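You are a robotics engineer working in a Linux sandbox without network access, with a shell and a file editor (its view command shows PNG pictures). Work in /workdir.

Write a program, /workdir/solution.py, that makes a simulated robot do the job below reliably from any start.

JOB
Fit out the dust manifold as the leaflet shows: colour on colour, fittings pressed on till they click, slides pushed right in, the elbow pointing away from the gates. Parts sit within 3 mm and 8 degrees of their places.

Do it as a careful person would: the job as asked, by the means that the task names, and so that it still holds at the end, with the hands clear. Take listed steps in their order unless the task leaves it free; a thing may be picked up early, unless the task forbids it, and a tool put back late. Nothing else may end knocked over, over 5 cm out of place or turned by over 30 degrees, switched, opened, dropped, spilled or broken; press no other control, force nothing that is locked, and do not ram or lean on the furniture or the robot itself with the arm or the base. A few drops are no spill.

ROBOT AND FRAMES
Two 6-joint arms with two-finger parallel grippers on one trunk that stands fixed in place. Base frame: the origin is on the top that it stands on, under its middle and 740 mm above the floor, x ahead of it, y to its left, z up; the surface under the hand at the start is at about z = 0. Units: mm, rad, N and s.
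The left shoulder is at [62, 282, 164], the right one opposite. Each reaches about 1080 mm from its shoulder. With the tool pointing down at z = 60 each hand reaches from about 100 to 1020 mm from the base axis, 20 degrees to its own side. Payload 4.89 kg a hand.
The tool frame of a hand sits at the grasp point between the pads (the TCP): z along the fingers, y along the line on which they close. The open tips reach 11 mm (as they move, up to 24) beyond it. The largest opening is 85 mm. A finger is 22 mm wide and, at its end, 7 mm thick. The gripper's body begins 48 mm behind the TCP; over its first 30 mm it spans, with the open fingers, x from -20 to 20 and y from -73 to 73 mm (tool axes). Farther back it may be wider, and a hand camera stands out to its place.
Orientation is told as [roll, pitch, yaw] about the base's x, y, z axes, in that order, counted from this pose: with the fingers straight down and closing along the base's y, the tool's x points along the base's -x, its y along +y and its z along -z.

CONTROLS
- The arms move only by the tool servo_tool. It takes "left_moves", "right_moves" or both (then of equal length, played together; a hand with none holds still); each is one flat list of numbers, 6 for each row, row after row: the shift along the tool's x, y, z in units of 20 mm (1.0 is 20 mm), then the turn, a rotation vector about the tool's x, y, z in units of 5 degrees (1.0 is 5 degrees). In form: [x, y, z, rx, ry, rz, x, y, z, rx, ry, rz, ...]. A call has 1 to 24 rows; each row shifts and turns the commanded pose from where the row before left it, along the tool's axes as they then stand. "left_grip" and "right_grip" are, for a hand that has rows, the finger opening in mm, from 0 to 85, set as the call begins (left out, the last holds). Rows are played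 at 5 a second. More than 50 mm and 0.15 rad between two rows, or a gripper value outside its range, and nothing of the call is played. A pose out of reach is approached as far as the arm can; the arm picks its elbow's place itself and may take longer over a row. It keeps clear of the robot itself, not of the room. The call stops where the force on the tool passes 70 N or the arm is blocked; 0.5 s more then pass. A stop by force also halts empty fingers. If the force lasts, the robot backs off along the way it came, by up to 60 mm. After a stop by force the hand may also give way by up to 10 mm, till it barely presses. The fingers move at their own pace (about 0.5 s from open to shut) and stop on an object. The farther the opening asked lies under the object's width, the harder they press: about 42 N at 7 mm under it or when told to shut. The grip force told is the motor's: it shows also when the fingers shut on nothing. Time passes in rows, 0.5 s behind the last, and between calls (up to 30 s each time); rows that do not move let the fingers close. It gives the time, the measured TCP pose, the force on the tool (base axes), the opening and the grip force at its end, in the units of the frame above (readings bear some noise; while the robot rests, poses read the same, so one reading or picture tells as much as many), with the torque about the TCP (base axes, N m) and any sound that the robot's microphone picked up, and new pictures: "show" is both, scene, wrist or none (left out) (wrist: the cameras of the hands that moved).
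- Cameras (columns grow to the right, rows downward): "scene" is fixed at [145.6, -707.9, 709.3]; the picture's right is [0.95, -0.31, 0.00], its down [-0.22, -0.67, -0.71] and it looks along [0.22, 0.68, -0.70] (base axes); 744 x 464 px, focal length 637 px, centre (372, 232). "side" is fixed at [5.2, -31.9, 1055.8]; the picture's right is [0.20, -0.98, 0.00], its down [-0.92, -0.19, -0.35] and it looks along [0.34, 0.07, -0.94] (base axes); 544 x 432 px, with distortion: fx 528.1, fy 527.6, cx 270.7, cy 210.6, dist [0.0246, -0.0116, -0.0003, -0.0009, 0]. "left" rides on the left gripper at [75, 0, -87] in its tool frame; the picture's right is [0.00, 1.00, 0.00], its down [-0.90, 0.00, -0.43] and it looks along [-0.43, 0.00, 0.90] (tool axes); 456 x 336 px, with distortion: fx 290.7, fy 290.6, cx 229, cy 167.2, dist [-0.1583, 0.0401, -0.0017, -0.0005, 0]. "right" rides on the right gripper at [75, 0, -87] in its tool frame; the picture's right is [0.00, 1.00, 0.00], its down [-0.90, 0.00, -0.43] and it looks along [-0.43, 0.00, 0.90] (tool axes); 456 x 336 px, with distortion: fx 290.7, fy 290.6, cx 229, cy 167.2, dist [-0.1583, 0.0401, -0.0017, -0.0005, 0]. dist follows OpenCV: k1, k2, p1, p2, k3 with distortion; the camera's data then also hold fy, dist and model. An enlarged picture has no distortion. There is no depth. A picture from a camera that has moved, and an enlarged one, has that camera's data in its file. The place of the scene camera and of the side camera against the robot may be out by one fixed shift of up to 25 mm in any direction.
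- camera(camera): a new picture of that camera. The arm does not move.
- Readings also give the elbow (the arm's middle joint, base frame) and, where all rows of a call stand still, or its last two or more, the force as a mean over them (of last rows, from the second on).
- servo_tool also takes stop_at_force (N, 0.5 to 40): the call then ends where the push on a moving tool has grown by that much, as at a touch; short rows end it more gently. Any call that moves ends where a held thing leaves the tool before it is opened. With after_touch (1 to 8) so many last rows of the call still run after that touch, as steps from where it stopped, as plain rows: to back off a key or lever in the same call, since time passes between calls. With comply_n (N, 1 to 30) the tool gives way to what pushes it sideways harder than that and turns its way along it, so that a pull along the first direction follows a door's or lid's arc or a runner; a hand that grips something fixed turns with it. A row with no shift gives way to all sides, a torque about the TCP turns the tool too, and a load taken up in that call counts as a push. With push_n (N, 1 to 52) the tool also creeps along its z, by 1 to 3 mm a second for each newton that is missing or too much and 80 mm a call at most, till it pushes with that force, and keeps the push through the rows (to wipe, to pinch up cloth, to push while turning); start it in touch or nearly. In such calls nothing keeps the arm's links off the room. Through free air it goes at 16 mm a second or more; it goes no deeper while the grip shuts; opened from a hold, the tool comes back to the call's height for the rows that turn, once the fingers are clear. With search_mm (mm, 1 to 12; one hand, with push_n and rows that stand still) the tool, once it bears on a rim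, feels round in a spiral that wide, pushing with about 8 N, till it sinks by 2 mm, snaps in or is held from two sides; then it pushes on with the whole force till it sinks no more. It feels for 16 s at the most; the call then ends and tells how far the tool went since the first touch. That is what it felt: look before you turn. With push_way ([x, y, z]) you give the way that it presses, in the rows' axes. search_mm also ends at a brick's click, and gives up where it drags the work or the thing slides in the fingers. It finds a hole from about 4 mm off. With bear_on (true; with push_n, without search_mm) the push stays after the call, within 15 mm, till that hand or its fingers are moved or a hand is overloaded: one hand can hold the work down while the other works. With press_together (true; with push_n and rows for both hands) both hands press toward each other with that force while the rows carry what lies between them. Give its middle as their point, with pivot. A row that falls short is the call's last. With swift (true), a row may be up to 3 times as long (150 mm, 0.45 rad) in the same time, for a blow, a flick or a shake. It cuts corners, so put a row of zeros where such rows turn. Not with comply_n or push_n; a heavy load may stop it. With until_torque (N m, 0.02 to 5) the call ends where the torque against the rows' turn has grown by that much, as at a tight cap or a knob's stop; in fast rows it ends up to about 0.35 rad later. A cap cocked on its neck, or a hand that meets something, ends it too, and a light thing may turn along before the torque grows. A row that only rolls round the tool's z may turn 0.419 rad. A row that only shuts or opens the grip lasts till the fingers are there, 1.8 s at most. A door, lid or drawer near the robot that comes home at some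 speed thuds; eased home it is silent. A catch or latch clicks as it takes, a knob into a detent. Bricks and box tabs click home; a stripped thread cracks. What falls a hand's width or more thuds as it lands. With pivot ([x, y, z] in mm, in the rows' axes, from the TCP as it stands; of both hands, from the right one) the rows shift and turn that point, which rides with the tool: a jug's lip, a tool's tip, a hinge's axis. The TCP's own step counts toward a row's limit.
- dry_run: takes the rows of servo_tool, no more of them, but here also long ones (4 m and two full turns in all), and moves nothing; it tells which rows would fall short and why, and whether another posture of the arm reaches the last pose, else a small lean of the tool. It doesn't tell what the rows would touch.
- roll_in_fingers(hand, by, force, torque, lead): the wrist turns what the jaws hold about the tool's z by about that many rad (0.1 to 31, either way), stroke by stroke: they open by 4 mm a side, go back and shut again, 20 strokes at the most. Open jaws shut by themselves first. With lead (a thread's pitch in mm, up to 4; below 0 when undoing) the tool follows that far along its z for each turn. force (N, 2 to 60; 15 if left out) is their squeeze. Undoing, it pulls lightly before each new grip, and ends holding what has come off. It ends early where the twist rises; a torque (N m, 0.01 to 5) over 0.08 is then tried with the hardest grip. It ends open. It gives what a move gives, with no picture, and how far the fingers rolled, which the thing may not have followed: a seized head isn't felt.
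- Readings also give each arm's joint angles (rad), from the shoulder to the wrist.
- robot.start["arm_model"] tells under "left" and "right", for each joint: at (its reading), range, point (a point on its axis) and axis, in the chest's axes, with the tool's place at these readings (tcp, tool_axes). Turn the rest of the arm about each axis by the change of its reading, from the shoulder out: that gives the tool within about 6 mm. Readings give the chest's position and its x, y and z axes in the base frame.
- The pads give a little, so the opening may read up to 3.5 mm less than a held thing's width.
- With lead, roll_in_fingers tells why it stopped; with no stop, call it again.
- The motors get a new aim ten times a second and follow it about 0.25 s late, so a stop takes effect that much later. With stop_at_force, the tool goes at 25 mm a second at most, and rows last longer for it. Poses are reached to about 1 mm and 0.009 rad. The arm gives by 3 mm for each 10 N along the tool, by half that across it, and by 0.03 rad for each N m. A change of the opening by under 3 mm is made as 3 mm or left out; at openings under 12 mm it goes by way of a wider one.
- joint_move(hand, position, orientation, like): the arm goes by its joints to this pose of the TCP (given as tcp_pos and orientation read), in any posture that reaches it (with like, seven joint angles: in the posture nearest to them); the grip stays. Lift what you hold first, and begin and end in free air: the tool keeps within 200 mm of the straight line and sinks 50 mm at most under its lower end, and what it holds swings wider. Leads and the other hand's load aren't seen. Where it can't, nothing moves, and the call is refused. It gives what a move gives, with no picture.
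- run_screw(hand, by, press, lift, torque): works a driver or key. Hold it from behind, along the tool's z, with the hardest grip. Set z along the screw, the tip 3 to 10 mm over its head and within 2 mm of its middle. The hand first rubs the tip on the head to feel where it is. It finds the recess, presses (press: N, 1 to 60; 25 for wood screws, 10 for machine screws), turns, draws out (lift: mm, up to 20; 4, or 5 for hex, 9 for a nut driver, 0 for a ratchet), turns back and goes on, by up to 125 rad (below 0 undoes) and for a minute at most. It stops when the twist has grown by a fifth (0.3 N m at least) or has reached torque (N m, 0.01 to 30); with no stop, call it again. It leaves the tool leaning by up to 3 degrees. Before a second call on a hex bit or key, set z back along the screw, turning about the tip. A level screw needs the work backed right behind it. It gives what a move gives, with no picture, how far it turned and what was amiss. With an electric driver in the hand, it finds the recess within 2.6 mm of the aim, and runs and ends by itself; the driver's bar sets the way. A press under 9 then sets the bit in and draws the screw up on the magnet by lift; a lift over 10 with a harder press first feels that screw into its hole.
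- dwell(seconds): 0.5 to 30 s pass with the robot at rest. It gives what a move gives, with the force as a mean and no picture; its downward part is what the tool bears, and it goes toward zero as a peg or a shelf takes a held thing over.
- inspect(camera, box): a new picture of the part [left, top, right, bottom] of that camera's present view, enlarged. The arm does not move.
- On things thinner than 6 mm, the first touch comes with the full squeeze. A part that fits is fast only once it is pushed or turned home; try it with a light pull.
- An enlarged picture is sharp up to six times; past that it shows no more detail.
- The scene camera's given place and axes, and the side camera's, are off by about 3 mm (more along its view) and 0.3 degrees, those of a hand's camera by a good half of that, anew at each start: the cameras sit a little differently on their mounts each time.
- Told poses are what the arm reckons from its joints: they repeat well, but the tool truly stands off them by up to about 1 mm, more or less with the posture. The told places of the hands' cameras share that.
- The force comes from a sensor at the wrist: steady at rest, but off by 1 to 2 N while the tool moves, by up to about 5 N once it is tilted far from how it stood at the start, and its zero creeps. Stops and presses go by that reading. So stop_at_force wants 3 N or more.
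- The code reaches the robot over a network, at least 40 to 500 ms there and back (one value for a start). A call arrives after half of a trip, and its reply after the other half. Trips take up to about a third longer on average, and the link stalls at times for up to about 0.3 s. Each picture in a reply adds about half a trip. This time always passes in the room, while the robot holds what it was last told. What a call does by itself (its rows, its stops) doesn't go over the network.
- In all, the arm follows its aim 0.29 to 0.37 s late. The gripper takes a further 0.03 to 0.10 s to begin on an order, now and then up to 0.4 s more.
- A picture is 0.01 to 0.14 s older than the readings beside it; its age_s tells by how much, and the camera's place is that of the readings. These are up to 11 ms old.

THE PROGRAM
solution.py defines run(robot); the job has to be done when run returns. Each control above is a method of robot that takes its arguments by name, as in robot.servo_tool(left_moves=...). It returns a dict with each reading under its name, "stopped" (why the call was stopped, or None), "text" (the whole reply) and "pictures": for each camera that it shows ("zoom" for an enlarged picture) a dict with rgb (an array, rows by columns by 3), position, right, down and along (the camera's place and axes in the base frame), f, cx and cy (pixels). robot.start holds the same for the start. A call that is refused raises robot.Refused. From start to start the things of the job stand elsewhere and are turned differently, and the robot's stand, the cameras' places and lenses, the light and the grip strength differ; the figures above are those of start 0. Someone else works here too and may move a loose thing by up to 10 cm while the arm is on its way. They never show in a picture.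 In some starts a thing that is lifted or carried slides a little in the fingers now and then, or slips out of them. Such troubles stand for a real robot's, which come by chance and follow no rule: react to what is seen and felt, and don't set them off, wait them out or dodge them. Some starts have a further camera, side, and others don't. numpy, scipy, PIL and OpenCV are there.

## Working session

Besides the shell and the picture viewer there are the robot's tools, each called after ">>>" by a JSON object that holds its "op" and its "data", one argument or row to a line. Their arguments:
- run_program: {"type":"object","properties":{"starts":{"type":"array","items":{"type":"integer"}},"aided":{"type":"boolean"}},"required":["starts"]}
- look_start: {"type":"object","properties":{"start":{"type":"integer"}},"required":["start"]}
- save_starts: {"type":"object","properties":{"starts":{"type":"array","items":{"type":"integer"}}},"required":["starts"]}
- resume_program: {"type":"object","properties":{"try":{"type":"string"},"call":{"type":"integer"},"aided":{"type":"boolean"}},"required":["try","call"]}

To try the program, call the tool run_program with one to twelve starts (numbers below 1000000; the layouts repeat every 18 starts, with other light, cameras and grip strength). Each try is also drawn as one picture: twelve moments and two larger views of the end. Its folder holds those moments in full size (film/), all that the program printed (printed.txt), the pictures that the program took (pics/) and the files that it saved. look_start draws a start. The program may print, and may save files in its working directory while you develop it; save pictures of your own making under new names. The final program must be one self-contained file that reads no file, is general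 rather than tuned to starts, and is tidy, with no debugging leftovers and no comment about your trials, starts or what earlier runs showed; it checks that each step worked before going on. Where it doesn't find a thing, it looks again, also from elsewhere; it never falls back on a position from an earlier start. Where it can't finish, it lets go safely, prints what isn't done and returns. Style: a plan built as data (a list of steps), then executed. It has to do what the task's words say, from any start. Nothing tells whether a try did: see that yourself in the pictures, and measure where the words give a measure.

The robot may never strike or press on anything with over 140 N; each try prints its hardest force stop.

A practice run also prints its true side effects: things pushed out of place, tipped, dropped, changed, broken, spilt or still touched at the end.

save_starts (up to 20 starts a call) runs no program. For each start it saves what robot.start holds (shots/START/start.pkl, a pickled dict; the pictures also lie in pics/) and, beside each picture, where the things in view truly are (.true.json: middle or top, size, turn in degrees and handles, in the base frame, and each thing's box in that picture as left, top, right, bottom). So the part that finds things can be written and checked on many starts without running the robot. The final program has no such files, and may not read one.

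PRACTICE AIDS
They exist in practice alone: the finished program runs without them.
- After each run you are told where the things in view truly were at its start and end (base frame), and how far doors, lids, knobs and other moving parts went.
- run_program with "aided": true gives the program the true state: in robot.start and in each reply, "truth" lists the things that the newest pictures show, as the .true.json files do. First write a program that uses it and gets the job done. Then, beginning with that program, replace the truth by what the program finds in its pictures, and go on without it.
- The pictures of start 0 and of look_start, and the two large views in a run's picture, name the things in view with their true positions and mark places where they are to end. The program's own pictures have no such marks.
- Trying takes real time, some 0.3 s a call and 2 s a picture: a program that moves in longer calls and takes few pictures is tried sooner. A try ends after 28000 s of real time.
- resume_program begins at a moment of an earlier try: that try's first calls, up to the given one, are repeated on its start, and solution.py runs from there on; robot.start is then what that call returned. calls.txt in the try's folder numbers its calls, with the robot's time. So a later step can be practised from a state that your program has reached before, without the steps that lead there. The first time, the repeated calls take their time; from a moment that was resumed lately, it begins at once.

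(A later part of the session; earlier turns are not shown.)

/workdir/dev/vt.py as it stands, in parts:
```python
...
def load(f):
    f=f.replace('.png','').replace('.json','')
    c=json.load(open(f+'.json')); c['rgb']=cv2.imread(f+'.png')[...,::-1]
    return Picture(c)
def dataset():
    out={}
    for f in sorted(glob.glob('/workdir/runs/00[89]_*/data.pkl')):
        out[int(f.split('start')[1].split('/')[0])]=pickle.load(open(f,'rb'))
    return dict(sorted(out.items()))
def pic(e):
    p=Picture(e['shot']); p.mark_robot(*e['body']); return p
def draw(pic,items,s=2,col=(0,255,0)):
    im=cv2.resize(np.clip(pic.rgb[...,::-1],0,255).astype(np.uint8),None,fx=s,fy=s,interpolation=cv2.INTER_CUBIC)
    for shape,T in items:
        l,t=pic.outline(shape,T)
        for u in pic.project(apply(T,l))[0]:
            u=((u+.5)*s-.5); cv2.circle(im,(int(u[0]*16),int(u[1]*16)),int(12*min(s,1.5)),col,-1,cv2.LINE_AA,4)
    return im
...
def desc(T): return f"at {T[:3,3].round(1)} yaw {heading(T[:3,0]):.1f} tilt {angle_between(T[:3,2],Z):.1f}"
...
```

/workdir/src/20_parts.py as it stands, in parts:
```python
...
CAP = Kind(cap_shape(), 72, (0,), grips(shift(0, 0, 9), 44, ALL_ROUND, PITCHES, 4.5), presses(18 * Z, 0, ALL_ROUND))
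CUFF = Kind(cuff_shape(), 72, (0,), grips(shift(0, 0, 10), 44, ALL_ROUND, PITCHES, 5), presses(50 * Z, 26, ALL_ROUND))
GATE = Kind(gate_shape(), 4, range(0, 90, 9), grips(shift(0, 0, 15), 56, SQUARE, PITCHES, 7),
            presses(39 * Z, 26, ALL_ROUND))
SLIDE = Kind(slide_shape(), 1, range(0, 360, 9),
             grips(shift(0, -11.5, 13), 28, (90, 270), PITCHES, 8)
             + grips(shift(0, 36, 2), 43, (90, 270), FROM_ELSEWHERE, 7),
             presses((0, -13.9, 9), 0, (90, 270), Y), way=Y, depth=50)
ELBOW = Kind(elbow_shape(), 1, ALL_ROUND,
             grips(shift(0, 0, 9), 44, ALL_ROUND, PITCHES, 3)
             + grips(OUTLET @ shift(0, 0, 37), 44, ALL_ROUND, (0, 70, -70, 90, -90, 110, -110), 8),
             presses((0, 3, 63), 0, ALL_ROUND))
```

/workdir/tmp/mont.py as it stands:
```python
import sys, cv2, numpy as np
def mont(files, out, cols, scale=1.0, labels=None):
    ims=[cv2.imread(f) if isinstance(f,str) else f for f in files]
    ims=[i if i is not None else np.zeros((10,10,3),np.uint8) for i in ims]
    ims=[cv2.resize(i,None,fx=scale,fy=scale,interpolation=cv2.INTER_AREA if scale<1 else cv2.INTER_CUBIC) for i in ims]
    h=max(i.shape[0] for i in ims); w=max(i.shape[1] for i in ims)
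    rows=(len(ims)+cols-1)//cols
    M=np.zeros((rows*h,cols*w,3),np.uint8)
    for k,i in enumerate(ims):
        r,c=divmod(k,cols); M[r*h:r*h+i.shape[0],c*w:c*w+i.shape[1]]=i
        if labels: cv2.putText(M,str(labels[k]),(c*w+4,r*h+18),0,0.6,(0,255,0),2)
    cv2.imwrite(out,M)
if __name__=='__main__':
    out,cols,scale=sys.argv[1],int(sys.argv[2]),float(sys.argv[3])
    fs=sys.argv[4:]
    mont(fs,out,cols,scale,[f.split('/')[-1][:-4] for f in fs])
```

```bash
cd /workdir && cat src/75_find.py src/80_fetch.py
```

```text
# ======================================================================================
# Finding things
# ======================================================================================

# Places to look at, the likelier ones first; together their views cover the table.
SPOTS = [(300, 0), (330, -330), (330, 280), (120, 250), (450, -400), (170, -280),
         (450, 330), (0, 180), (300, 520), (300, -560), (0, -180)]
FLOORS = (6, 70, 100)   # heights at which parts may rest: on the table, on the base, on fitted parts
SURE = 0.47   # least agreement of a pose with an enlarged picture


def find_leaflet(world):
    """Find the leaflet: the hands must keep off it, and its drawings must not be taken for parts."""
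    leaflet = world.things["leaflet"]
    for side in (0, 0.35, -0.35, 0.6, -0.6):
        wanted = unit([-0.6, side, 0.8])
        hand = take_view(world, np.array([540, -20, 90]), 400, lambda eyes: 8000 * (1 - eyes @ wanted), leaflet)
        score, T = search_leaflet(hand.look())
        if score > 0.42 - 0.15 * abs(side):
            leaflet.pose = T
            return
    raise Trouble("could not find the leaflet")


def turning_side(count):
    """Straight up at first, then a new slant each time."""
    return unit([np.cos(2.2 * count), np.sin(2.2 * count), 2]) if count else Z


def find(world, things):
    """Look till the places of these things are known: first where one was last seen, then all over."""
    def missing():
        return [thing for thing in things if thing.pose is None and not thing.host]

    for sweep in range(4):
        if sweep == 2 and world.base.pose is not None:   # one part may have been taken for another
            for part in world.known([world.base, world.things["leaflet"]] + [hand.load for hand in world.hands]):
                if not part.host:
                    world.lose(part)
        places = [([thing], apply(thing.last_pose, thing.kind.middle)[:2]) for thing in missing()
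                  if thing.last_pose is not None]
        for sought, spot in places + [(things, spot) for spot in SPOTS]:
            if set(sought) & set(missing()):
                try:
                    hand = take_view(world, np.array([*spot, 20.0]), 380 - 35 * sweep, from_side(turning_side(sweep)))
                except Trouble:
                    continue
                identify(world, hand, missing())
        if not missing():
            return
        for thing in missing():
            thing.tumbled = thing.kind is not BASE
    raise Stuck("could not find the " + ", the ".join(thing.name for thing in missing()))


def identify(world, hand, wanted):
    """Search the hand's view for the base and, once that is known, for the wanted parts."""
    wide, base = hand.look(), world.base
    centre = wide.at_height(wide.size * [0.5, 0.45], 20)[:2]
    if base.pose is None:
        find_base(world, wide, centre)
    checked = []
    for part in wanted:
        if part.pose is not None or base.pose is None:
            continue
        kind, matches = part.kind, []
        rotations = orientations(kind, 181, 30) if part.tumbled else orientations(kind, 25 * (kind is CUFF), 100)
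        for floor in FLOORS if part.tumbled and part.last_pose is not None else FLOORS[:1]:
            around, reach = (np.r_[centre, floor], 290) if floor < BASE_TOP else (np.r_[base.middle[:2], floor], 190)
            wide.screen_with(world.known(), floor_under(around))
            matches += [(score, floor, T) for score, T in search(wide, part, rotations, around, reach, 4, kind.far_apart)
                        if score > 0.3 and abs(rest_gap(world, part, T)) < 25]
        for _, floor, T in sorted(matches, key=lambda match: -match[0])[:5]:
            middle = apply(T, kind.middle)
            if part.pose is None and all(np.linalg.norm(middle - other) > 20 for other in checked):
                checked.append(middle)
                check_part(world, hand.look(None, middle, 62), part.colour, np.r_[middle[:2], floor])


def find_base(world, picture, around):
    base = world.base
    for _, T in search(picture, base, orientations(BASE, 0, 1), np.r_[around, 0], 290, 6,
                       lambda A, B: BASE.difference(A, B) > 15):
        if base.last_pose is not None and apart(T, base.last_pose)[1] > 80:
            continue
        world.relocate(base, T)
        picture.screen_with(world.known((base,)))
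        T = fit(picture, BASE.shape, T, (10, 7, 5, 3, 2), ON_TABLE)
        colours = world.spigot_colours or spigot_colours(picture, T)
        found = colours and agreement(picture, BASE.shape, T, 2) > SURE
        world.relocate(base, T if found else None)
        if found:
            world.spigot_colours = colours
            return


def calibrate(world, hand):
    """The base stands on the table, so its seeming height tells how far off the camera's given place is."""
    take_view(world, world.base.middle + 30 * Z, 310, from_side(Z), world.base, [hand])
    picture = hand.look(world.base)
    score, T = refit(picture, world.base, LEVEL)
    if score > SURE:
        hand.camera_forward += np.clip(T[2, 3] / -picture.camera[2, 2], -7, 7)


def check_part(world, picture, colour, around):
    """Tell which part of that colour rests about there, if any, and note its pose."""
    alike = [thing for thing in world.things.values() if thing.colour == colour]
    rivals = {thing.kind: thing for thing in sorted(alike, key=lambda thing: (thing.pose is None, thing.tumbled))}
    score, T, part = max(((*recognise(world, picture, thing, around), thing) for thing in rivals.values()),
                         key=lambda match: match[0])
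    if score > SURE and part.pose is None and not part.host:
        part.pose, part.tumbled = T, part.kind is ELBOW or tilt_of(T) > 26
        if part.kind is GATE:
            read_front(world, part, picture)


def refit(picture, thing, freedom=FREE):
    """The pose of a thing that lies about where it is thought to be, as (agreement, pose)."""
    shape, best = thing.kind.shape, (0, thing.pose)
    axes = picture.camera[:3, :3].T if freedom is FREE else (X, Y)
    nudges = [HERE] + [shift(way * 7 * axis) for axis in axes[:2] for way in (-1, 1)]
    if freedom is FREE:
        nudges += [about(thing.middle, turn(axis, way * 14)) for axis in axes for way in (-1, 1)]
    for nudge, reaches in [(HERE, FINE)] + [(nudge, (4, 3) + FINE) for nudge in nudges]:
        T = fit(picture, shape, nudge @ thing.pose, reaches + (0.5,), freedom)
        best = max(best, (agreement(picture, shape, T), T), key=lambda match: match[0])
        if best[0] > 0.7:
            break
    return best[0], thing.kind.aligned(best[1], thing.pose)


def read_front(world, gate, picture):
    """Turn the gate's frame to its lettered face if that shows. Gives the normals of the blank faces."""
    blank = []
    for T in gate.pose @ GATE.turns:
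        face = apply(T, (0, -28, 6.5))
        sight = face + np.linspace(0.05, 0.4, 15)[:, None] * (picture.eye - face)
        ripple = lettering(picture, T)
        if ripple is not None and world.things_distance(sight, (gate,)).min() > 1:
            if ripple > 0.07:
                gate.pose, gate.front_known = T, True
            elif ripple < 0.035:
                blank.append(-T[:3, 1])
    return blank


def look_again(world, hand, part):
    """Measure a part that lies on the table anew. Gives the picture, or None if the part has gone."""
    picture = hand.look(part, part.middle, part.kind.radius + 16)
    anew = recognise(world, picture, part, np.r_[part.middle[:2], apply(part.pose, part.kind.points)[:, 2].min()])
    score, T = max(anew, refit(picture, part), key=lambda match: match[0])
    if score < SURE:
        world.lose(part)
        return None
    part.front_known &= part.kind.difference(T, part.pose) < 8
    part.pose = part.kind.aligned(T, part.pose)
    return picture


def find_front(world, gate):
    """Look at the gate's sides till the one with the slot is known."""
    blank = []
    for attempt in range(6):
        unseen = [T for T in gate.pose @ GATE.turns if all(-T[:3, 1] @ normal < 0.7 for normal in blank)]
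        if len(unseen) == 1 and not gate.front_known:
            gate.pose, gate.front_known = unseen[0], True
        if gate.front_known:
            return
        normals = np.array([-T[:3, 1] for T in unseen or gate.pose @ GATE.turns])
        weights = world.random.uniform(0.8, 1.2, len(normals)) ** attempt
        hand = take_view(world, gate.middle, 260, lambda eyes: -1500 * np.clip(eyes @ normals.T / 0.1 - 2.7, 0, 1) @ weights, gate)
        picture = look_again(world, hand, gate)
        if not picture:
            raise Trouble(f"the {gate.name} is not where it was")
        blank += read_front(world, gate, picture)
    raise Trouble(f"could not see the slot of the {gate.name}")


# ======================================================================================
# Picking a part up, and passing it from hand to hand
# ======================================================================================

def approach(T):
    """Tool poses from where the hand waits and looks to a grip in pose T."""
    return [T @ shift(0, 0, -back) for back in (65, 40, 20, 0)]


def awkwardness(kind, grip):
    """The cost of a grip that leans, or that turns a slide's blade away from the camera."""
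    return 25 * grip.pitch + 900 * (kind is SLIDE and grip.pose[1, 0] < 0)


def can_push(grip):
    """Whether a grip comes from above, and lies close enough to the part's axis to push it home."""
    return tilt_of(grip.pose @ TOOL_DOWN) < 42 and np.hypot(*apply(grip.pose, 16 * Z)[:2]) < 24


def choose_grasp(world, step, parts):
    """How to pick up one of the parts, as (option, part, grip); best so that no hand-over is needed."""
    choices = []
    for part, hand, width in itertools.product(parts, world.hands, {grip.width for grip in step.kind.grips}):
        some = [grip for grip in step.kind.grips if grip.width == width]
        ways = [approach(part.pose @ grip.pose) + [shift(0, 0, 70) @ part.pose @ grip.pose] for grip in some]
        extra = [25 * tilt_of(way[0] @ TOOL_DOWN) + 3000 * sum(max(apart(way[3], T)) < 25 for T in world.failed_grips)
                 for way in ways]
        choices += [(option, part, some[option.index]) for option in hand.options(ways, some[0].opening, extra=extra)]
    for option, part, grip in sorted(choices, key=lambda choice: choice[0].cost + awkwardness(step.kind, choice[2])):
        if fitting_options(world, option.hand, step, grip, least=3):
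            return option, part, grip
    for option, part, grip in sorted(choices, key=lambda choice: choice[0].cost):
        if plan_meeting(world, option.hand, step, grip):
            return option, part, grip
    if not choices:
        raise Trouble(f"the fingers cannot get at the {parts[0].name}")
    return min(choices, key=lambda choice: choice[0].cost)


def fetch(world, step):
    """Pick up a part for the step. Gives the hand that holds it."""
    parts = [thing for thing in world.known() if step.takes(thing) and not thing.host]
    parts = [part for part in parts if part.middle[2] > BASE_TOP] or parts   # one that lies on the base is in the way
    if step.kind is GATE:
        find_front(world, parts[0])
    option, part, grip = choose_grasp(world, step, parts)
    for _ in range(3):
        hand = option.hand
        hand.begin(option, grip.opening)
        if not look_again(world, hand, part) or (step.kind is GATE and not part.front_known):
            raise Trouble(f"the {part.name} is not where it was")
        option, part, grip = choose_grasp(world, step, [part])
        if option.hand is hand and np.max(apart(hand.pose, option.poses[0])) < 20:
            take_hold(hand, part, part.pose, grip)
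            hand.follow(hand.line(shift(0, 0, 70) @ hand.pose, 20))
            return hand
    raise Trouble(f"could not settle on a grip for the {part.name}")


def take_hold(hand, part, T, grip):
    """Move in gently on a part in pose T, and grip it."""
    *_, near, _, goal = approach(T @ grip.pose)
    hand.follow(hand.line(near, 20), grip.opening)
    if hand.play(hand.line(goal, 10), stop_at_force=7)["stopped"]:
        if apart(hand.pose, goal)[0] > 8:
            hand.world.failed_grips.append(goal)
            raise Trouble(f"the fingers met something beside the {part.name}")
        hand.play([hand.pose @ shift(0, 0, -1.5)])
    hand.set_gap(0)
    if not -7 < hand.gap - grip.width < 3:
        hand.world.failed_grips.append(goal)
        hand.set_gap(grip.opening)
        raise Trouble(f"the fingers did not close on the {part.name}")
    T = shift(-hand.pose[:3, 1] * (hand.pose[:3, 1] @ (goal[:3, 3] - hand.pose[:3, 3]))) @ T
    hand.load, hand.grip = part, Grip(inverse(T) @ hand.pose, hand.gap, grip.pitch)


def measure_load(hand):
    """Find how the load sits in the fingers now."""
    part = hand.load
    score, T = refit(hand.look(part, part.middle, part.kind.radius + 8), part)
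    if score < SURE:
        raise Trouble(f"cannot make out the {part.name} in the fingers")
    hand.grip.pose, part.pose = inverse(T) @ hand.pose, T


MEETING_POSES = np.array([pose(R, point) for point in ((270, 0, 230), (340, 0, 260))
                          for R in Rotation.random(1500, 0).as_matrix()])


def plan_meeting(world, giver, step, held):
    """Where the other hand can take the part over so that it can fit it: (part's pose, grip) or None."""
    taker, choices = giver.other, []
    theirs = np.vstack([gripper_balls(held.width), gripper_balls(held.opening)])
    for grip in step.kind.grips:
        ours = gripper_balls(grip.opening)
        centres = placed(np.array(approach(grip.pose)), ours)
        room = (cdist(centres.reshape(-1, 3), apply(held.pose, theirs[:, :3])) - theirs[:, 3]).min(1)
        room = np.min(room.reshape(len(centres), -1) - ours[:, 3])
        room = min(room, np.min(step.kind.shape.distance(centres, filled=True) - ours[:, 3]))
        if room > 3 and can_push(grip):
            choices.append((awkwardness(step.kind, grip) - 150 * min(room, 7), grip))
    for _, grip in sorted(choices, key=lambda choice: choice[0])[:12]:
        if not fitting_options(world, taker, step, grip, least=3):
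            continue
        hands = (giver, held), (taker, grip)
        Q = [hand.arm.solve(MEETING_POSES[:, None] @ approach(own.pose)).reshape(-1, 4, 6) for hand, own in hands]
        costs = sum(np.linalg.norm((q - hand.rests[0]) * JOINT_LEVERS, axis=2).max(1) for q, (hand, _) in zip(Q, hands))
        for k in np.argsort(costs)[:min(40, np.isfinite(costs).sum())]:
            rooms = [world.clearance(hand, Q[n][k], own.opening, others=[Q[1 - n][k, -1]], other_gap=hands[1 - n][1].width,
                                     without=(giver.load,))[0] for n, (hand, own) in enumerate(hands)]
            if all(room[0] > FREE_AIR and room.min() > 1 for room in rooms):
                return MEETING_POSES[k], grip
    return None


def hand_over(world, giver, step):
    """Pass the load to the other hand, in a grip with which that can fit it."""
    taker, part = giver.other, giver.load
    meeting = plan_meeting(world, giver, step, giver.grip)
    options = meeting and giver.options([[meeting[0] @ giver.grip.pose]], giver.gap, giver.held)
    if not options:
        raise Trouble(f"no way to pass the {part.name} on")
    grip = meeting[1]
    giver.begin(options[0])
    measure_load(giver)
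    taker.travel(taker.arm.solve(approach(part.pose @ grip.pose)[0])[0], grip.opening)
    score, T = refit(taker.look(part, part.middle, part.kind.radius + 16), part)
    if score < SURE:
        raise Trouble(f"cannot make out the {part.name} in the other hand")
    take_hold(taker, part, T, grip)
    giver.let_go()
    return taker


def put_down(world, hand):
    """Set the load down gently on a free spot of the table."""
    part, grip = hand.load, hand.grip
    level = grip.pose if can_push(grip) else TOOL_DOWN
    level = shift(0, 0, 22 - apply(level @ inverse(grip.pose), part.kind.points)[:, 2].min()) @ level
    spots = [shift(x, y, 0) @ turn(Z, yaw) @ level
             for x in range(220, 480, 60) for y in range(-480, 500, 60) for yaw in range(0, 360, 60)]
    ways = [[shift(0, 0, up) @ T for up in (90, 40, 0)] for T in spots]
    options = hand.options(ways, grip.opening, hand.held, least=FREE_AIR)
    if not options:
        raise Trouble(f"no free spot for the {part.name}")
    hand.begin(options[0])
    hand.follow(hand.line(options[0].poses[1], 20))
    hand.play(hand.line(shift(0, 0, -30) @ options[0].poses[2], 4), stop_at_force=4)
    hand.let_go()
    world.lose(part)
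```

```bash
cd /workdir && cat src/85_fit.py src/90_job.py; cat dev/build.sh dev/log.py dev/weak.py dev/sub.py dev/vt.py dev/r1.py dev/r2.py dev/h1.py
```

```text
# ======================================================================================
# Fitting a part
# ======================================================================================

@dataclass
class Step:
    """Fit a part of this kind and colour to a host."""
    name: str
    kind: Kind
    colour: str
    host: str
    seat: np.ndarray     # the part's pose in the host's frame
    part: Thing = None   # the part that has been put there
    done: bool = False

    def takes(self, thing):
        return thing.kind is self.kind and thing.colour == self.colour


LIFT = 88   # over its seat, a part is clear of all that is fitted already
SIGHT_LINES = {False: [(-33, 0, 192)], True: [(-40, 80, 192), (-40, -80, 192)]}   # past a short or a long load


def fitting_way(kind, goal, grip):
    """Tool poses: over the place, just before it, at it, and drawn back from it."""
    final, before = goal @ grip.pose, -(kind.depth + 5) * goal[:3, :3] @ kind.way
    return [shift(*before[:2], LIFT) @ final, shift(before) @ final, final] + approach(final)[:2]


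def fitting_options(world, hand, step, grip, least):
    """The ways in which the hand can fit a part that it holds so. Each begins with a view of the place."""
    seat, ways = world.things[step.host].pose @ step.seat, []
    if not can_push(grip):
        return []
    for goal in seat @ step.kind.turns[::3] if step.kind.round else [seat]:
        way = fitting_way(step.kind, goal, grip)
        eye = (way[0] @ hand.camera)[:3, 3]
        for line in np.array(SIGHT_LINES[step.kind in (SLIDE, ELBOW)]) @ way[0][:3, :3].T:
            ways.append([shift(seat[:3, 3] - eye - line * (seat[2, 3] - eye[2]) / line[2]) @ way[0]] + way)
    return hand.options(ways, grip.opening, least=least)


def measure_host(world, picture, host):
    """Find the base, or a gate on it, anew; all that is fitted goes along. Tells whether that worked."""
    picture.screen_with(world.known((host,)))
    score, T = refit(picture, host, LEVEL)
    if score > SURE and host is world.base:
        world.relocate(host, T)
    elif score > SURE:
        moved = shift((T - host.pose)[:3, 3]) @ world.base.pose
        host.seat = inverse(moved) @ T
        world.relocate(world.base, moved)
    return score > SURE


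def carry_to_place(world, hand, step, option):
    """Bring the load to just before its place. Gives the tool pose at which it will be home."""
    part, host = hand.load, world.things[step.host]
    hand.begin(option)
    if not measure_host(world, hand.look() if host is world.base else hand.look(host, host.middle, 50), host):
        world.lose(world.base)
        raise Trouble(f"the {host.name} is not where it was")
    measure_load(hand)
    goal = step.kind.aligned(host.pose @ step.seat, part.pose)
    above, before, final, *_ = way = fitting_way(step.kind, goal, hand.grip)
    if not (can_push(hand.grip) and hand.options([way], hand.grip.opening, rests=[hand.other.joints], least=-2)):
        raise Trouble(f"the {part.name} has moved in the fingers")
    hand.follow(hand.line(above, 30))
    hand.follow(hand.line(before, 20))
    hand.follow([before])
    return final


def press_on(world, hand, final):
    """Set the load on the spigot below it, and press till it clicks or begins to slide in the fingers."""
    start = hand.pose

    def height():
        return hand.pose[2, 3] - final[2, 3]

    hand.push(-Z, 8, rows=11)
    if height() > 5:
        hand.push(-Z, 10, search_mm=4)
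    if height() > 5:
        hand.play(hand.line(start, 8))
        raise Trouble(f"the {hand.load.name} does not go on its spigot")
    for force in (16, 22, 28, 34):
        if "snap" not in world.heard and height() > -3:
            hand.push(-Z, force)
    hand.push(-Z, 2, rows=4)


def slide_in(hand, final):
    """Feel the blade into its slot and ease it home. The base is light, so no push may be hard."""
    start, axes = hand.pose, (final @ inverse(hand.grip.pose))[:3, :3]
    way = axes[:, 1]

    def remaining():
        return way @ (final - hand.pose)[:3, 3]

    for side, up in ((0, 0), (0, -1.3), (0, 1.3), (1.4, 0), (-1.4, 0), (0, -2.6), (0, 2.6)):
        aside = shift(axes @ (side, 0, up)) @ start
        if side or up:
            hand.play(hand.line(aside, 5))
        if not hand.play(hand.line(shift(13 * way) @ aside, 2), stop_at_force=3.5)["stopped"]:
            break
    else:
        hand.play(hand.line(start, 5))
        raise Trouble(f"the {hand.load.name} does not enter its slot")
    hand.play(hand.line(shift(way * (remaining() - 3)) @ hand.pose, 4), comply_n=2.5, stop_at_force=6)
    for _ in range(3):
        if remaining() > -2 and (hand.idle_force - hand.force) @ way < 2.5:
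            hand.push(way, 4.5, rows=8)
    hand.push(way, 1, rows=2)
    return max(0, remaining())


def put_in_place(world, step):
    """Fetch a part, fit it and let it go. Gives the hand that did so."""
    hand = next((hand for hand in world.hands if hand.load), None) or fetch(world, step)
    measure_load(hand)
    options = fitting_options(world, hand, step, hand.grip, least=0)
    if not options:
        hand = hand_over(world, hand, step)
        measure_load(hand)
        options = fitting_options(world, hand, step, hand.grip, least=-2)
    if not options:
        raise Trouble(f"the {hand.load.name} cannot be fitted as it is held")
    part, host = hand.load, world.things[step.host]
    final = carry_to_place(world, hand, step, options[0])
    world.heard = ""
    if step.kind is SLIDE:
        part.seat = step.seat @ shift(-slide_in(hand, final) * Y)
        host.proud = "pop" in world.heard
    else:
        press_on(world, hand, final)
        part.seat, part.proud = step.seat, "snap" not in world.heard
    step.part, part.host = part, host
    world.relocate(host, host.pose)
    hand.let_go()
    return hand


def press_home(world, part):
    """Push a part that stands proud the rest of the way, with the finger tips."""
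    kind, gap = part.kind, part.kind.presses[0].width
    way = part.pose[:3, :3] @ kind.way
    ways = [[shift(70 * Z - 15 * way) @ T, shift(-15 * way) @ T, T] for T in (part.pose @ p.pose for p in kind.presses)]
    extra = [40 * press.pitch for press in kind.presses]
    options = [option for hand in world.hands for option in hand.options(ways, gap, extra=extra, without=(part,))]
    if not options:
        raise Trouble(f"the fingers cannot get at the {part.name} to press it home")
    option = min(options)
    hand, (above, before, _) = option.hand, option.poses
    hand.begin(option, gap)
    hand.follow(hand.line(before, 15))
    world.heard = ""
    hand.play(hand.line(shift(way * (25 + kind.depth * (kind is SLIDE))) @ before, 2), stop_at_force=5)
    for force in (5,) if kind is SLIDE else (15, 25, 35, 45):
        if "snap" not in world.heard:
            hand.push(way, force)
    hand.push(way, 1, rows=4)
    hand.follow(hand.line(before, 10) + [between(before, above, share) for share in (0.3, 0.65, 1)])
    part.proud = False
    if kind is not SLIDE and "snap" not in world.heard:
        world.lose(part)
        raise Trouble(f"the {part.name} does not click home")
    return hand


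def check_place(world, step, hand):
    """See that the step's part sits in its place, looking from elsewhere too before taking it for gone."""
    part, host = step.part, step.part.host
    for view in range(4):
        if view or not hand:
            hand = take_view(world, part.middle, 230, from_side(turning_side(view) + Z), part)
        picture = hand.look(part, part.middle + 15 * part.pose[:3, 1] * (part.kind is SLIDE), 62)
        if part.kind is SLIDE and not measure_host(world, picture, host):
            continue
        picture.screen_with(world.known((part,)))
        score, T = refit(picture, part, ON_TABLE if part.kind is SLIDE else LEVEL)
        distance, angle = apart(part.pose, T)
        if score > 0.4 and distance < 9 and angle < 7:
            if part.kind is SLIDE:
                out = -(inverse(host.pose @ step.seat) @ T)[1, 3]
                part.seat, part.proud = step.seat @ shift(-out * Y), out > 1.5
                world.relocate(host, host.pose)
            return
    world.lose(part)
    raise Trouble(f"the {part.name} is not in its place")


# ======================================================================================
# The job
# ======================================================================================

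def all_things():
    things = [Thing("base", BASE, "any"), Thing("leaflet", LEAFLET, "any")]
    things += [Thing(f"{colour} gate", GATE, colour) for colour in COLOURS]
    things += [Thing(f"{colour} cuff", CUFF, colour) for colour in COLOURS]
    things += [Thing("elbow", ELBOW, "grey", tumbled=True)]
    things += [Thing(f"slide {k}", SLIDE, "grey") for k in (1, 2, 3)]
    return things + [Thing(f"cap {k}", CAP, "grey") for k in (1, 2)]


def make_plan(colours):
    """The leaflet's steps, for the colours of the front spigots from left to right."""
    left, middle, right = (shift(x, BACK_ROW, BASE_TOP) for x in SPIGOT_X)
    plan = [Step("left cap", CAP, "grey", "base", left),
            Step("right cap", CAP, "grey", "base", right),
            Step("elbow", ELBOW, "grey", "base", middle)]
    plan += [Step(f"{colour} gate", GATE, colour, "base", shift(x, FRONT_ROW, BASE_TOP))
             for colour, x in zip(colours, SPIGOT_X)]
    plan += [Step(f"{colour} gate's slide", SLIDE, "grey", f"{colour} gate", shift(0, -29.7, 16.3)) for colour in colours]
    plan += [Step(f"{colour} cuff", CUFF, colour, f"{colour} gate", shift(0, 0, 27)) for colour in colours]
    return plan


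def draw_back(world):
    """Bring both hands under the shelf's height, then back from the wall."""
    for hand in world.hands:
        x, _, z = hand.pose[:3, 3]
        low = shift(0, 0, min(0, 288 - z)) @ hand.pose
        for goal in (low, shift(min(0, 400 - x), 0, 0) @ low):
            if apart(hand.pose, goal)[0] > 2:
                hand.follow(hand.line(goal))


def survey(world):
    """Find everything, and check the cameras against the base."""
    if world.things["leaflet"].pose is None:
        draw_back(world)
        find_leaflet(world)
    find(world, [world.base])
    for hand in world.hands:
        calibrate(world, hand)
    find(world, world.things.values())


def carry_out(world, step):
    """Do what is left to do of a step, and make sure that its part is home."""
    step.done, host = False, world.things[step.host]
    if step.part and step.part.host is not host:
        step.part = None
    find(world, world.things.values())
    hand = None if step.part else put_in_place(world, step)
    for _ in range(3):
        check_place(world, step, hand)
        proud = [thing for thing in (host, step.part) if thing.proud]
        if not proud:
            step.done = True
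            return
        hand = press_home(world, proud[0])
    raise Trouble(f"the {step.part.name} does not go home")


def stand_down(world):
    """Set down what is still held, and take both arms away from the work."""
    for hand in world.hands:
        if hand.load:
            put_down(world, hand)
    for hand in world.hands:
        hand.travel(hand.rests[0])


def recover(world, start_afresh):
    """After trouble: note what has been dropped, get the hands clear, and maybe set a load down."""
    world.call("dwell", seconds=1.5)
    for hand in world.hands:
        if hand.has_dropped:
            part, hand.load = hand.load, None
            world.lose(part)
    for hand in sorted(world.hands, key=lambda hand: hand.load is not None):
        if hand.pose[2, 3] < 170 or world.clearance(hand, hand.joints, hand.gap, hand.held).min() < FREE_AIR:
            goal = shift(60 * (Z if hand.load else -hand.pose[:3, 2])) @ hand.pose
            if hand.options([[goal]], hand.gap, hand.held, rests=[hand.other.joints], least=0):
                hand.play(hand.line(goal, 12), stop_at_force=15)
        if hand.load and start_afresh:
            put_down(world, hand)


def persist(world, name, action, *arguments):
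    """Do something, trying again when it goes wrong."""
    for tries in range(9):
        try:
            if tries:
                recover(world, start_afresh=tries % 2 == 0)
            return action(world, *arguments)
        except Trouble as trouble:
            print(f"{name}: {trouble}")
    raise Stuck(f"gave up on the {name}")


def run(robot):
    world, plan = World(robot, all_things()), []
    try:
        persist(world, "survey", survey)
        plan = make_plan(world.spigot_colours)
        for step in plan + plan:   # the second round sees that all is still in place
            persist(world, step.name, carry_out, step)
    except Stuck as stuck:
        left = [step.name for step in plan if not step.done] if plan else ["all of the job"]
        print(f"Stopped, {stuck}. Not done: {', '.join(left)}.")
    try:
        persist(world, "way to the rest", stand_down)
    except Stuck as stuck:
        print(f"Stopped, {stuck}.")
#!/bin/bash
# build.sh            -> final program
# build.sh dev/x.py   -> src pieces + experiment appended (may override run)
cd /workdir; cat src/*.py "$@" > solution.py; python3 -c "import ast;ast.parse(open('solution.py').read())" && wc -l solution.py


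# ---------------- dev logging wrapper ----------------
import sys, traceback, time, re, pickle
_run = run
class Spy:
    def __init__(s, robot):
        s.robot, s.start, s.Refused, s.n, s.pics, s.truth = robot, robot.start, robot.Refused, 0, 0, {}
    def __getattr__(s, name):
        def call(**k):
            s.n += 1
            try: r = getattr(s.robot, name)(**k)
            except s.Refused as e:
                print(f"   #{s.n} {name} REFUSED {e}"); raise
            if 'truth' in r: s.last_truth = r['truth']
            if name in ('camera', 'inspect'):
                s.pics += 1; print(f"   #{s.n} pic{s.pics} {name} {k}"); return r
            h = 'left' if 'left_moves' in k or k.get('hand') == 'left' else 'right'
            a = {x: (len(v) // 6 if 'moves' in x else np.round(v, 2).tolist()) for x, v in k.items()}
            notes = [l[:230] for l in r['text'].split('\n') if not re.match(r'(t|left_\w+|right_\w+|left_joint angles|right_joint angles|chest \w+):', l) and 'joints allow' not in l and 'mean force' not in l and l.strip()]
            print(f"   #{s.n} t{r['t']} {a} -> {r[h+'_tcp_pos']} {r[h+'_orientation']} F{r[h+'_wrist_force']} gap {r[h+'_finger_gap']} {notes or ''}".replace("'", ""))
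            return r
        return call
np.set_printoptions(suppress=True)
def desc(T): return f"{T[:3,3].round(1)} yaw {heading(T[:3,0]):.1f} tilt {tilt_of(T):.1f}"
def traced(f, show):
    def g(*a, **k):
        t = time.process_time(); r = f(*a, **k); m = show(r, *a, **k)
        if m: print(f" > {f.__name__}: {m} ({time.process_time()-t:.1f}s)")
        return r
    return g
refit = traced(refit, lambda r, p, t, *a, **k: f"{t.name} {r[0]:.2f} {desc(r[1])} moved {(r[1]-t.pose)[:3,3].round(1)} {apart(r[1],t.pose)[1]:.1f}deg")
recognise = traced(recognise, lambda r, w, p, t, *a: f"{t.name} {r[0]:.2f} {desc(r[1]) if r[1] is not None else ''}")
choose_grasp = traced(choose_grasp, lambda r, *a: f"{r[1].name} {r[0].hand.side} pitch {r[2].pitch:.0f} w {r[2].width} cost {r[0].cost:.0f} {desc(r[2].pose)}")
plan_meeting = traced(plan_meeting, lambda r, *a: f"{desc(r[0])} pitch {r[1].pitch:.0f}" if r else 'none')
calibrate = traced(calibrate, lambda r, w, h: f"{h.side} {h.camera_forward:.1f}")
check_place = traced(check_place, lambda r, w, s, h: f"{s.part.name} proud {s.part.proud} {(s.part.seat-s.seat)[:3,3].round(1)}")
press_home = traced(press_home, lambda r, w, p: p.name)
_co = carry_out
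def carry_out(world, step, *a):
    print("== STEP", step.name); sys.stdout.flush()
    pickle.dump({n: (t.pose, t.host and t.host.name, t.seat, t.front_known) for n, t in world.things.items()} | {'colours': world.spigot_colours, 'forward': [h.camera_forward for h in world.hands]}, open(f'state_{world.robot.n}.pkl', 'wb'))
    return _co(world, step, *a)
def run(robot):
    out = sys.stdout; sys.stdout = open('log.txt', 'w', buffering=1)
    try: _run(Spy(robot))
    except Exception: traceback.print_exc(file=sys.stdout)
    sys.stdout.flush()
    lines = [l for l in open('log.txt') if not l.startswith((' ', '=='))]
    print(''.join(l[:90].rstrip() + '\n' for l in lines)[-400:], file=out)


# dev: in one start, leave parts un-clicked and slides short, to exercise press_home
_press_on, _slide_in = press_on, slide_in
def is_weak(world): return np.allclose(world.robot.start['right_tcp_pos'], [443.6, -170.2, 245.5], atol=1)
def press_on(world, hand, final):
    if not is_weak(world): return _press_on(world, hand, final)
    hand.push(-Z, 5, rows=16); hand.push(-Z, 2, rows=4)
def slide_in(hand, final):
    if not is_weak(hand.world): return _slide_in(hand, final)
    way = (final @ inverse(hand.grip.pose))[:3, 1]
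    hand.play(hand.line(shift(-9 * way) @ final, 3), stop_at_force=5)
    return way @ (final - hand.pose)[:3, 3]
def sub(f,a,b):
    f=f if '/' in f else __import__('glob').glob(f'/workdir/src/{f}*')[0]
    s=open(f).read(); assert s.count(a)==1,(f,s.count(a),a); open(f,'w').write(s.replace(a,b))
def cut(f,a,b,new):
    """replace from start of a to start of b (None = end)"""
    f=f if '/' in f else __import__('glob').glob(f'/workdir/src/{f}*')[0]
    s=open(f).read(); i=s.index(a); j=len(s) if b is None else s.index(b,i); open(f,'w').write(s[:i]+new+s[j:])
import json,glob,sys,os,pickle,time
exec(''.join(open(f).read() for f in sorted(glob.glob('/workdir/src/*.py'))))
def load(f):
    f=f.replace('.png','').replace('.json','')
    c=json.load(open(f+'.json')); c['rgb']=cv2.imread(f+'.png')[...,::-1]
    return Picture(c)
def dataset():
    out={}
    for f in sorted(glob.glob('/workdir/runs/00[89]_*/data.pkl')):
        out[int(f.split('start')[1].split('/')[0])]=pickle.load(open(f,'rb'))
    return dict(sorted(out.items()))
def pic(e):
    p=Picture(e['shot']); p.mark_robot(*e['body']); return p
def draw(pic,items,s=2,col=(0,255,0)):
    im=cv2.resize(np.clip(pic.rgb[...,::-1],0,255).astype(np.uint8),None,fx=s,fy=s,interpolation=cv2.INTER_CUBIC)
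    for shape,T in items:
        l,t=pic.outline(shape,T)
        for u in pic.project(apply(T,l))[0]:
            u=((u+.5)*s-.5); cv2.circle(im,(int(u[0]*16),int(u[1]*16)),int(12*min(s,1.5)),col,-1,cv2.LINE_AA,4)
    return im
sys.path.insert(0,'/workdir/tmp')
from mont import mont
def desc(T): return f"at {T[:3,3].round(1)} yaw {heading(T[:3,0]):.1f} tilt {angle_between(T[:3,2],Z):.1f}"
def rect(pic,T,xr,yr,s=4,grid=10):
    xs=np.arange(xr[0],xr[1],1/s)+.5/s; ys=np.arange(yr[1],yr[0],-1/s)-.5/s
    G=np.stack([*np.meshgrid(xs,ys),np.zeros((len(ys),len(xs)))],-1)
    im=np.ascontiguousarray(np.clip(sample(pic.rgb,pic.project(apply(T,G))[0]),0,255)[...,::-1].astype(np.uint8))
    for x in range(int(np.ceil(xr[0]/grid))*grid,xr[1],grid):
        for y in range(int(np.ceil(yr[0]/grid))*grid,yr[1],grid):
            cv2.circle(im,(int((x-xr[0])*s),int((yr[1]-y)*s)),2 if x==0 or y==0 else 1,(0,255,0),-1)
    return im
import re
def logged(run):
    """yield (picture file, line index, lines) for each picture of a logged run"""
    files=[f for f in sorted(glob.glob(f'/workdir/runs/{run}/pics/*.png'),key=lambda f:int(os.path.basename(f).split('_')[0])) if '/000_' not in f]
    L=open(f'/workdir/runs/{run}/log.txt').read().split('\n'); out=[]
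    for i,l in enumerate(L):
        m=re.search(r' pic(\d+) ',l)
        if m: out.append((files[int(m[1])-1],i,L))
    return out
def parse(l):
    m=re.search(r': (.*?) (-?\d\.\d\d) \[(.*?)\] yaw (\S+) tilt (\S+)',l)
    return m[1],float(m[2]),shift(*map(float,m[3].split()))@turn(Z,float(m[4]))
# candidate poses (true and false) for all labelled zooms -> tmp/r1_k.pkl
import sys; sys.path.insert(0,'dev')
from vt import *
KIND={'slide':SLIDE,'cap':CAP,'gate':GATE,'cuff':CUFF,'elbow':ELBOW}; NAME={v:k for k,v in KIND.items()}
class W:
    def things_distance(s,p,w): return p[...,2]
rng=np.random.default_rng(1); res=[]
for k,d in list(dataset().items())[int(sys.argv[1])::2]:
    for j,e in enumerate(d):
        if e['tag']!='zoom': continue
        t=e['thing']; n=t['name']; kind=KIND[n.split()[-1]]; col=n.split()[0] if n.split()[0] in COLOURS else 'grey'
        if col!='grey' and j%3: continue
        p=pic(e); c=np.array(t['centre'],float)
        for K in ([GATE,CUFF] if col!='grey' else [SLIDE,CAP,ELBOW]):
          for tum in ((True,) if K is ELBOW else (False,True) if K is not kind else (False,)):
            s,T=recognise(W(),p,Thing('x',K,col,tumbled=tum),np.r_[c[:2]+rng.uniform(-8,8,2),6])
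            if T is None: continue
            err=np.linalg.norm(apply(T,K.middle)[:2]-c[:2])
            other=[u for u in e['truth'] if u['name'].endswith(NAME[K]) and np.linalg.norm(apply(T,K.middle)[:2]-u['centre'][:2])<14]
            res.append(dict(k=k,j=j,K=NAME[K],true=K is kind,other=bool(other),s=s,T=T,err=err,dt=abs(tilt_of(T)-t['tilt'])))
pickle.dump(res,open(f'tmp/r1_{sys.argv[1]}.pkl','wb'))
import sys; sys.path.insert(0,'dev')
from vt import *
KIND={'slide':SLIDE,'cap':CAP,'gate':GATE,'cuff':CUFF,'elbow':ELBOW}
R=sum((pickle.load(open(f'tmp/r1_{k}.pkl','rb')) for k in (0,1)),[]); D=dataset()
for r in R: r['c']=clutter(pic(D[r['k']][r['j']]),KIND[r['K']].shape,r['T'])
P=lambda v,q:np.percentile(v,q).round(2) if len(v) else None
for K in KIND:
    good=[r for r in R if r['K']==K and r['true'] and r['err']<14 and r['dt']<10]; bad=[r for r in R if r['K']==K and not r['true'] and not r['other']]
    wrong=[r for r in R if r['K']==K and r['true'] and not (r['err']<14 and r['dt']<10)]
    top=sorted(bad,key=lambda r:-r['s'])[:15]
    print(K,len(good),'good s',P([r['s'] for r in good],[0,10,50]),'c',P([r['c'] for r in good],[50,90,100]),'| false s',P([r['s'] for r in top],[0,50,100]),'c',P([r['c'] for r in top],[0,20,50]),'| wrong',[(r['k'],r['j'],round(r['s'],2),round(r['c'],2),round(r['dt'])) for r in wrong][:12])
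import sys; sys.path.insert(0,'dev')
from vt import *
def tool_pose(L,i,side):
    for l in L[i::-1]:
        m=re.search(side+r'_moves.*?-> \[(.*?)\] \[(.*?)\].* gap (\S+)',l)
        if m: return pose(Rotation.from_euler('xyz',eval(m[2])).as_matrix(),eval(m[1]))@TOOL_DOWN,float(m[3])
def inhand(runs,name):
    out=[]
    for run in runs:
        fw={m[1]:float(m[2]) for m in re.finditer(r'calibrate: (\w+) (\S+)',open(f'runs/{run}/log.txt').read())}
        for f,i,L in logged(run):
            if 'refit: '+name in L[i+1]:
                side='left' if "'left'" in L[i] else 'right'
                T,gap=tool_pose(L,i,side); n,s,P=parse(L[i+1])
                if np.linalg.norm(P[:3,3]-T[:3,3])<45 and 20<gap<60 and P[2,3]>60 and T[2,3]>100 and (name!='slide' or gap<30):
                    c=json.load(open(f.replace('.png','.json'))); c['rgb']=cv2.imread(f)[...,::-1]
                    p=Picture(c,fw.get(side,0)); b=gripper_balls(gap); p.mark_robot(apply(T,b[:,:3]),b[:,3])
                    out.append(dict(run=run,n=int(re.search(r'#(\d+)',L[i])[1]),p=p,tool=T,P=P,s=s,line=L[i+1]))
    return out
if __name__=='__main__':
    D=inhand(['016_start15','016_start4'],'slide'); ims=[]
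    for d in D:
        if (d['run'][-2:],d['n']) in (('15',264),('15',267)) or (d['run'][-1]=='4' and len(ims)<4 and ('tilt 4.6' in d['line'] or 'tilt 3.2' in d['line'])):
            T=fit(d['p'],SLIDE.shape,d['P'],(3,2,1.4,1,.7,.5)); print(d['run'],d['n'],desc(T),agreement(d['p'],SLIDE.shape,T))
            ims.append(cv2.resize(draw(d['p'],[(SLIDE.shape,T)],3),(820,604))[:,140:-140])
    cv2.imwrite('tmp/a.png',np.vstack([np.hstack(ims[k:k+2]) for k in (0,2)]))
```

```bash
cd /workdir && export OMP_NUM_THREADS=1 OPENBLAS_NUM_THREADS=1 && cat > dev/r3.py <<'EOF'
import sys; sys.path.insert(0,'dev')
from vt import *
KIND={'slide':SLIDE,'cap':CAP,'gate':GATE,'cuff':CUFF,'elbow':ELBOW}
R=sum((pickle.load(open(f'tmp/r1_{k}.pkl','rb')) for k in (0,1)),[]); D=dataset()
ims=[]
for K,n in (('cap',6),('slide',3),('elbow',3)):
    bad=sorted([r for r in R if r['K']==K and not r['true'] and not r['other']],key=lambda r:-r['s'])
    seen=set()
    for r in bad:
        if (r['k'],r['j']) in seen: continue
        seen.add((r['k'],r['j']))
        e=D[r['k']][r['j']]; p=pic(e)
        tr=[q for q in R if (q['k'],q['j'])==(r['k'],r['j']) and q['true']]
        print(K,r['k'],r['j'],round(r['s'],2),desc(r['T']),'on',e['thing']['name'],'true score',[round(q['s'],2) for q in tr])
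        ims.append(cv2.resize(draw(p,[(KIND[K].shape,r['T'])],1.5),(400,295)))
        if len(seen)==n: break
cv2.imwrite('tmp/a.png',np.vstack([np.hstack(ims[k:k+3]) for k in range(0,12,3)]))
EOF
python3 dev/r3.py
```

```text
cap 15 20 0.61 at [ 434.1 -429.6   14.5] yaw -4.2 tilt 11.5 on outlet elbow true score [np.float64(0.45)]
cap 12 1 0.58 at [ 203.9 -286.2   19.5] yaw -63.2 tilt 109.5 on gate slide true score [np.float64(0.76)]
cap 15 19 0.58 at [ 374.2 -338.6   34.4] yaw 0.6 tilt 81.2 on gate slide true score [np.float64(0.78)]
cap 15 23 0.57 at [ 219.5 -314.5   14.6] yaw 150.6 tilt 95.9 on gate slide true score [np.float64(0.89)]
cap 11 2 0.57 at [ 379.2 -234.9   35.1] yaw 0.0 tilt 94.8 on gate slide true score [np.float64(0.82)]
cap 15 24 0.57 at [ 283.2 -335.6   23.4] yaw 0.2 tilt 95.5 on gate slide true score [np.float64(0.86)]
slide 10 18 0.43 at [ 154.2 -377.1   41.5] yaw -107.8 tilt 94.3 on blanking cap true score [np.float64(0.73)]
slide 15 4 0.43 at [ 439.2 -426.2   28.5] yaw -176.3 tilt 20.9 on outlet elbow true score [np.float64(0.79)]
slide 7 17 0.36 at [ 408.4 -318.4   13.6] yaw 54.6 tilt 2.1 on outlet elbow true score [np.float64(0.71)]
elbow 6 16 0.58 at [ 175.  -271.2   12.6] yaw 148.5 tilt 1.9 on gate slide true score [np.float64(0.93)]
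elbow 0 21 0.58 at [ 235.8 -233.4   16.1] yaw 173.9 tilt 8.8 on gate slide true score [np.float64(0.85)]
elbow 15 1 0.58 at [ 185.3 -315.1   18.9] yaw -89.9 tilt 14.8 on gate slide true score [np.float64(0.77)]
```

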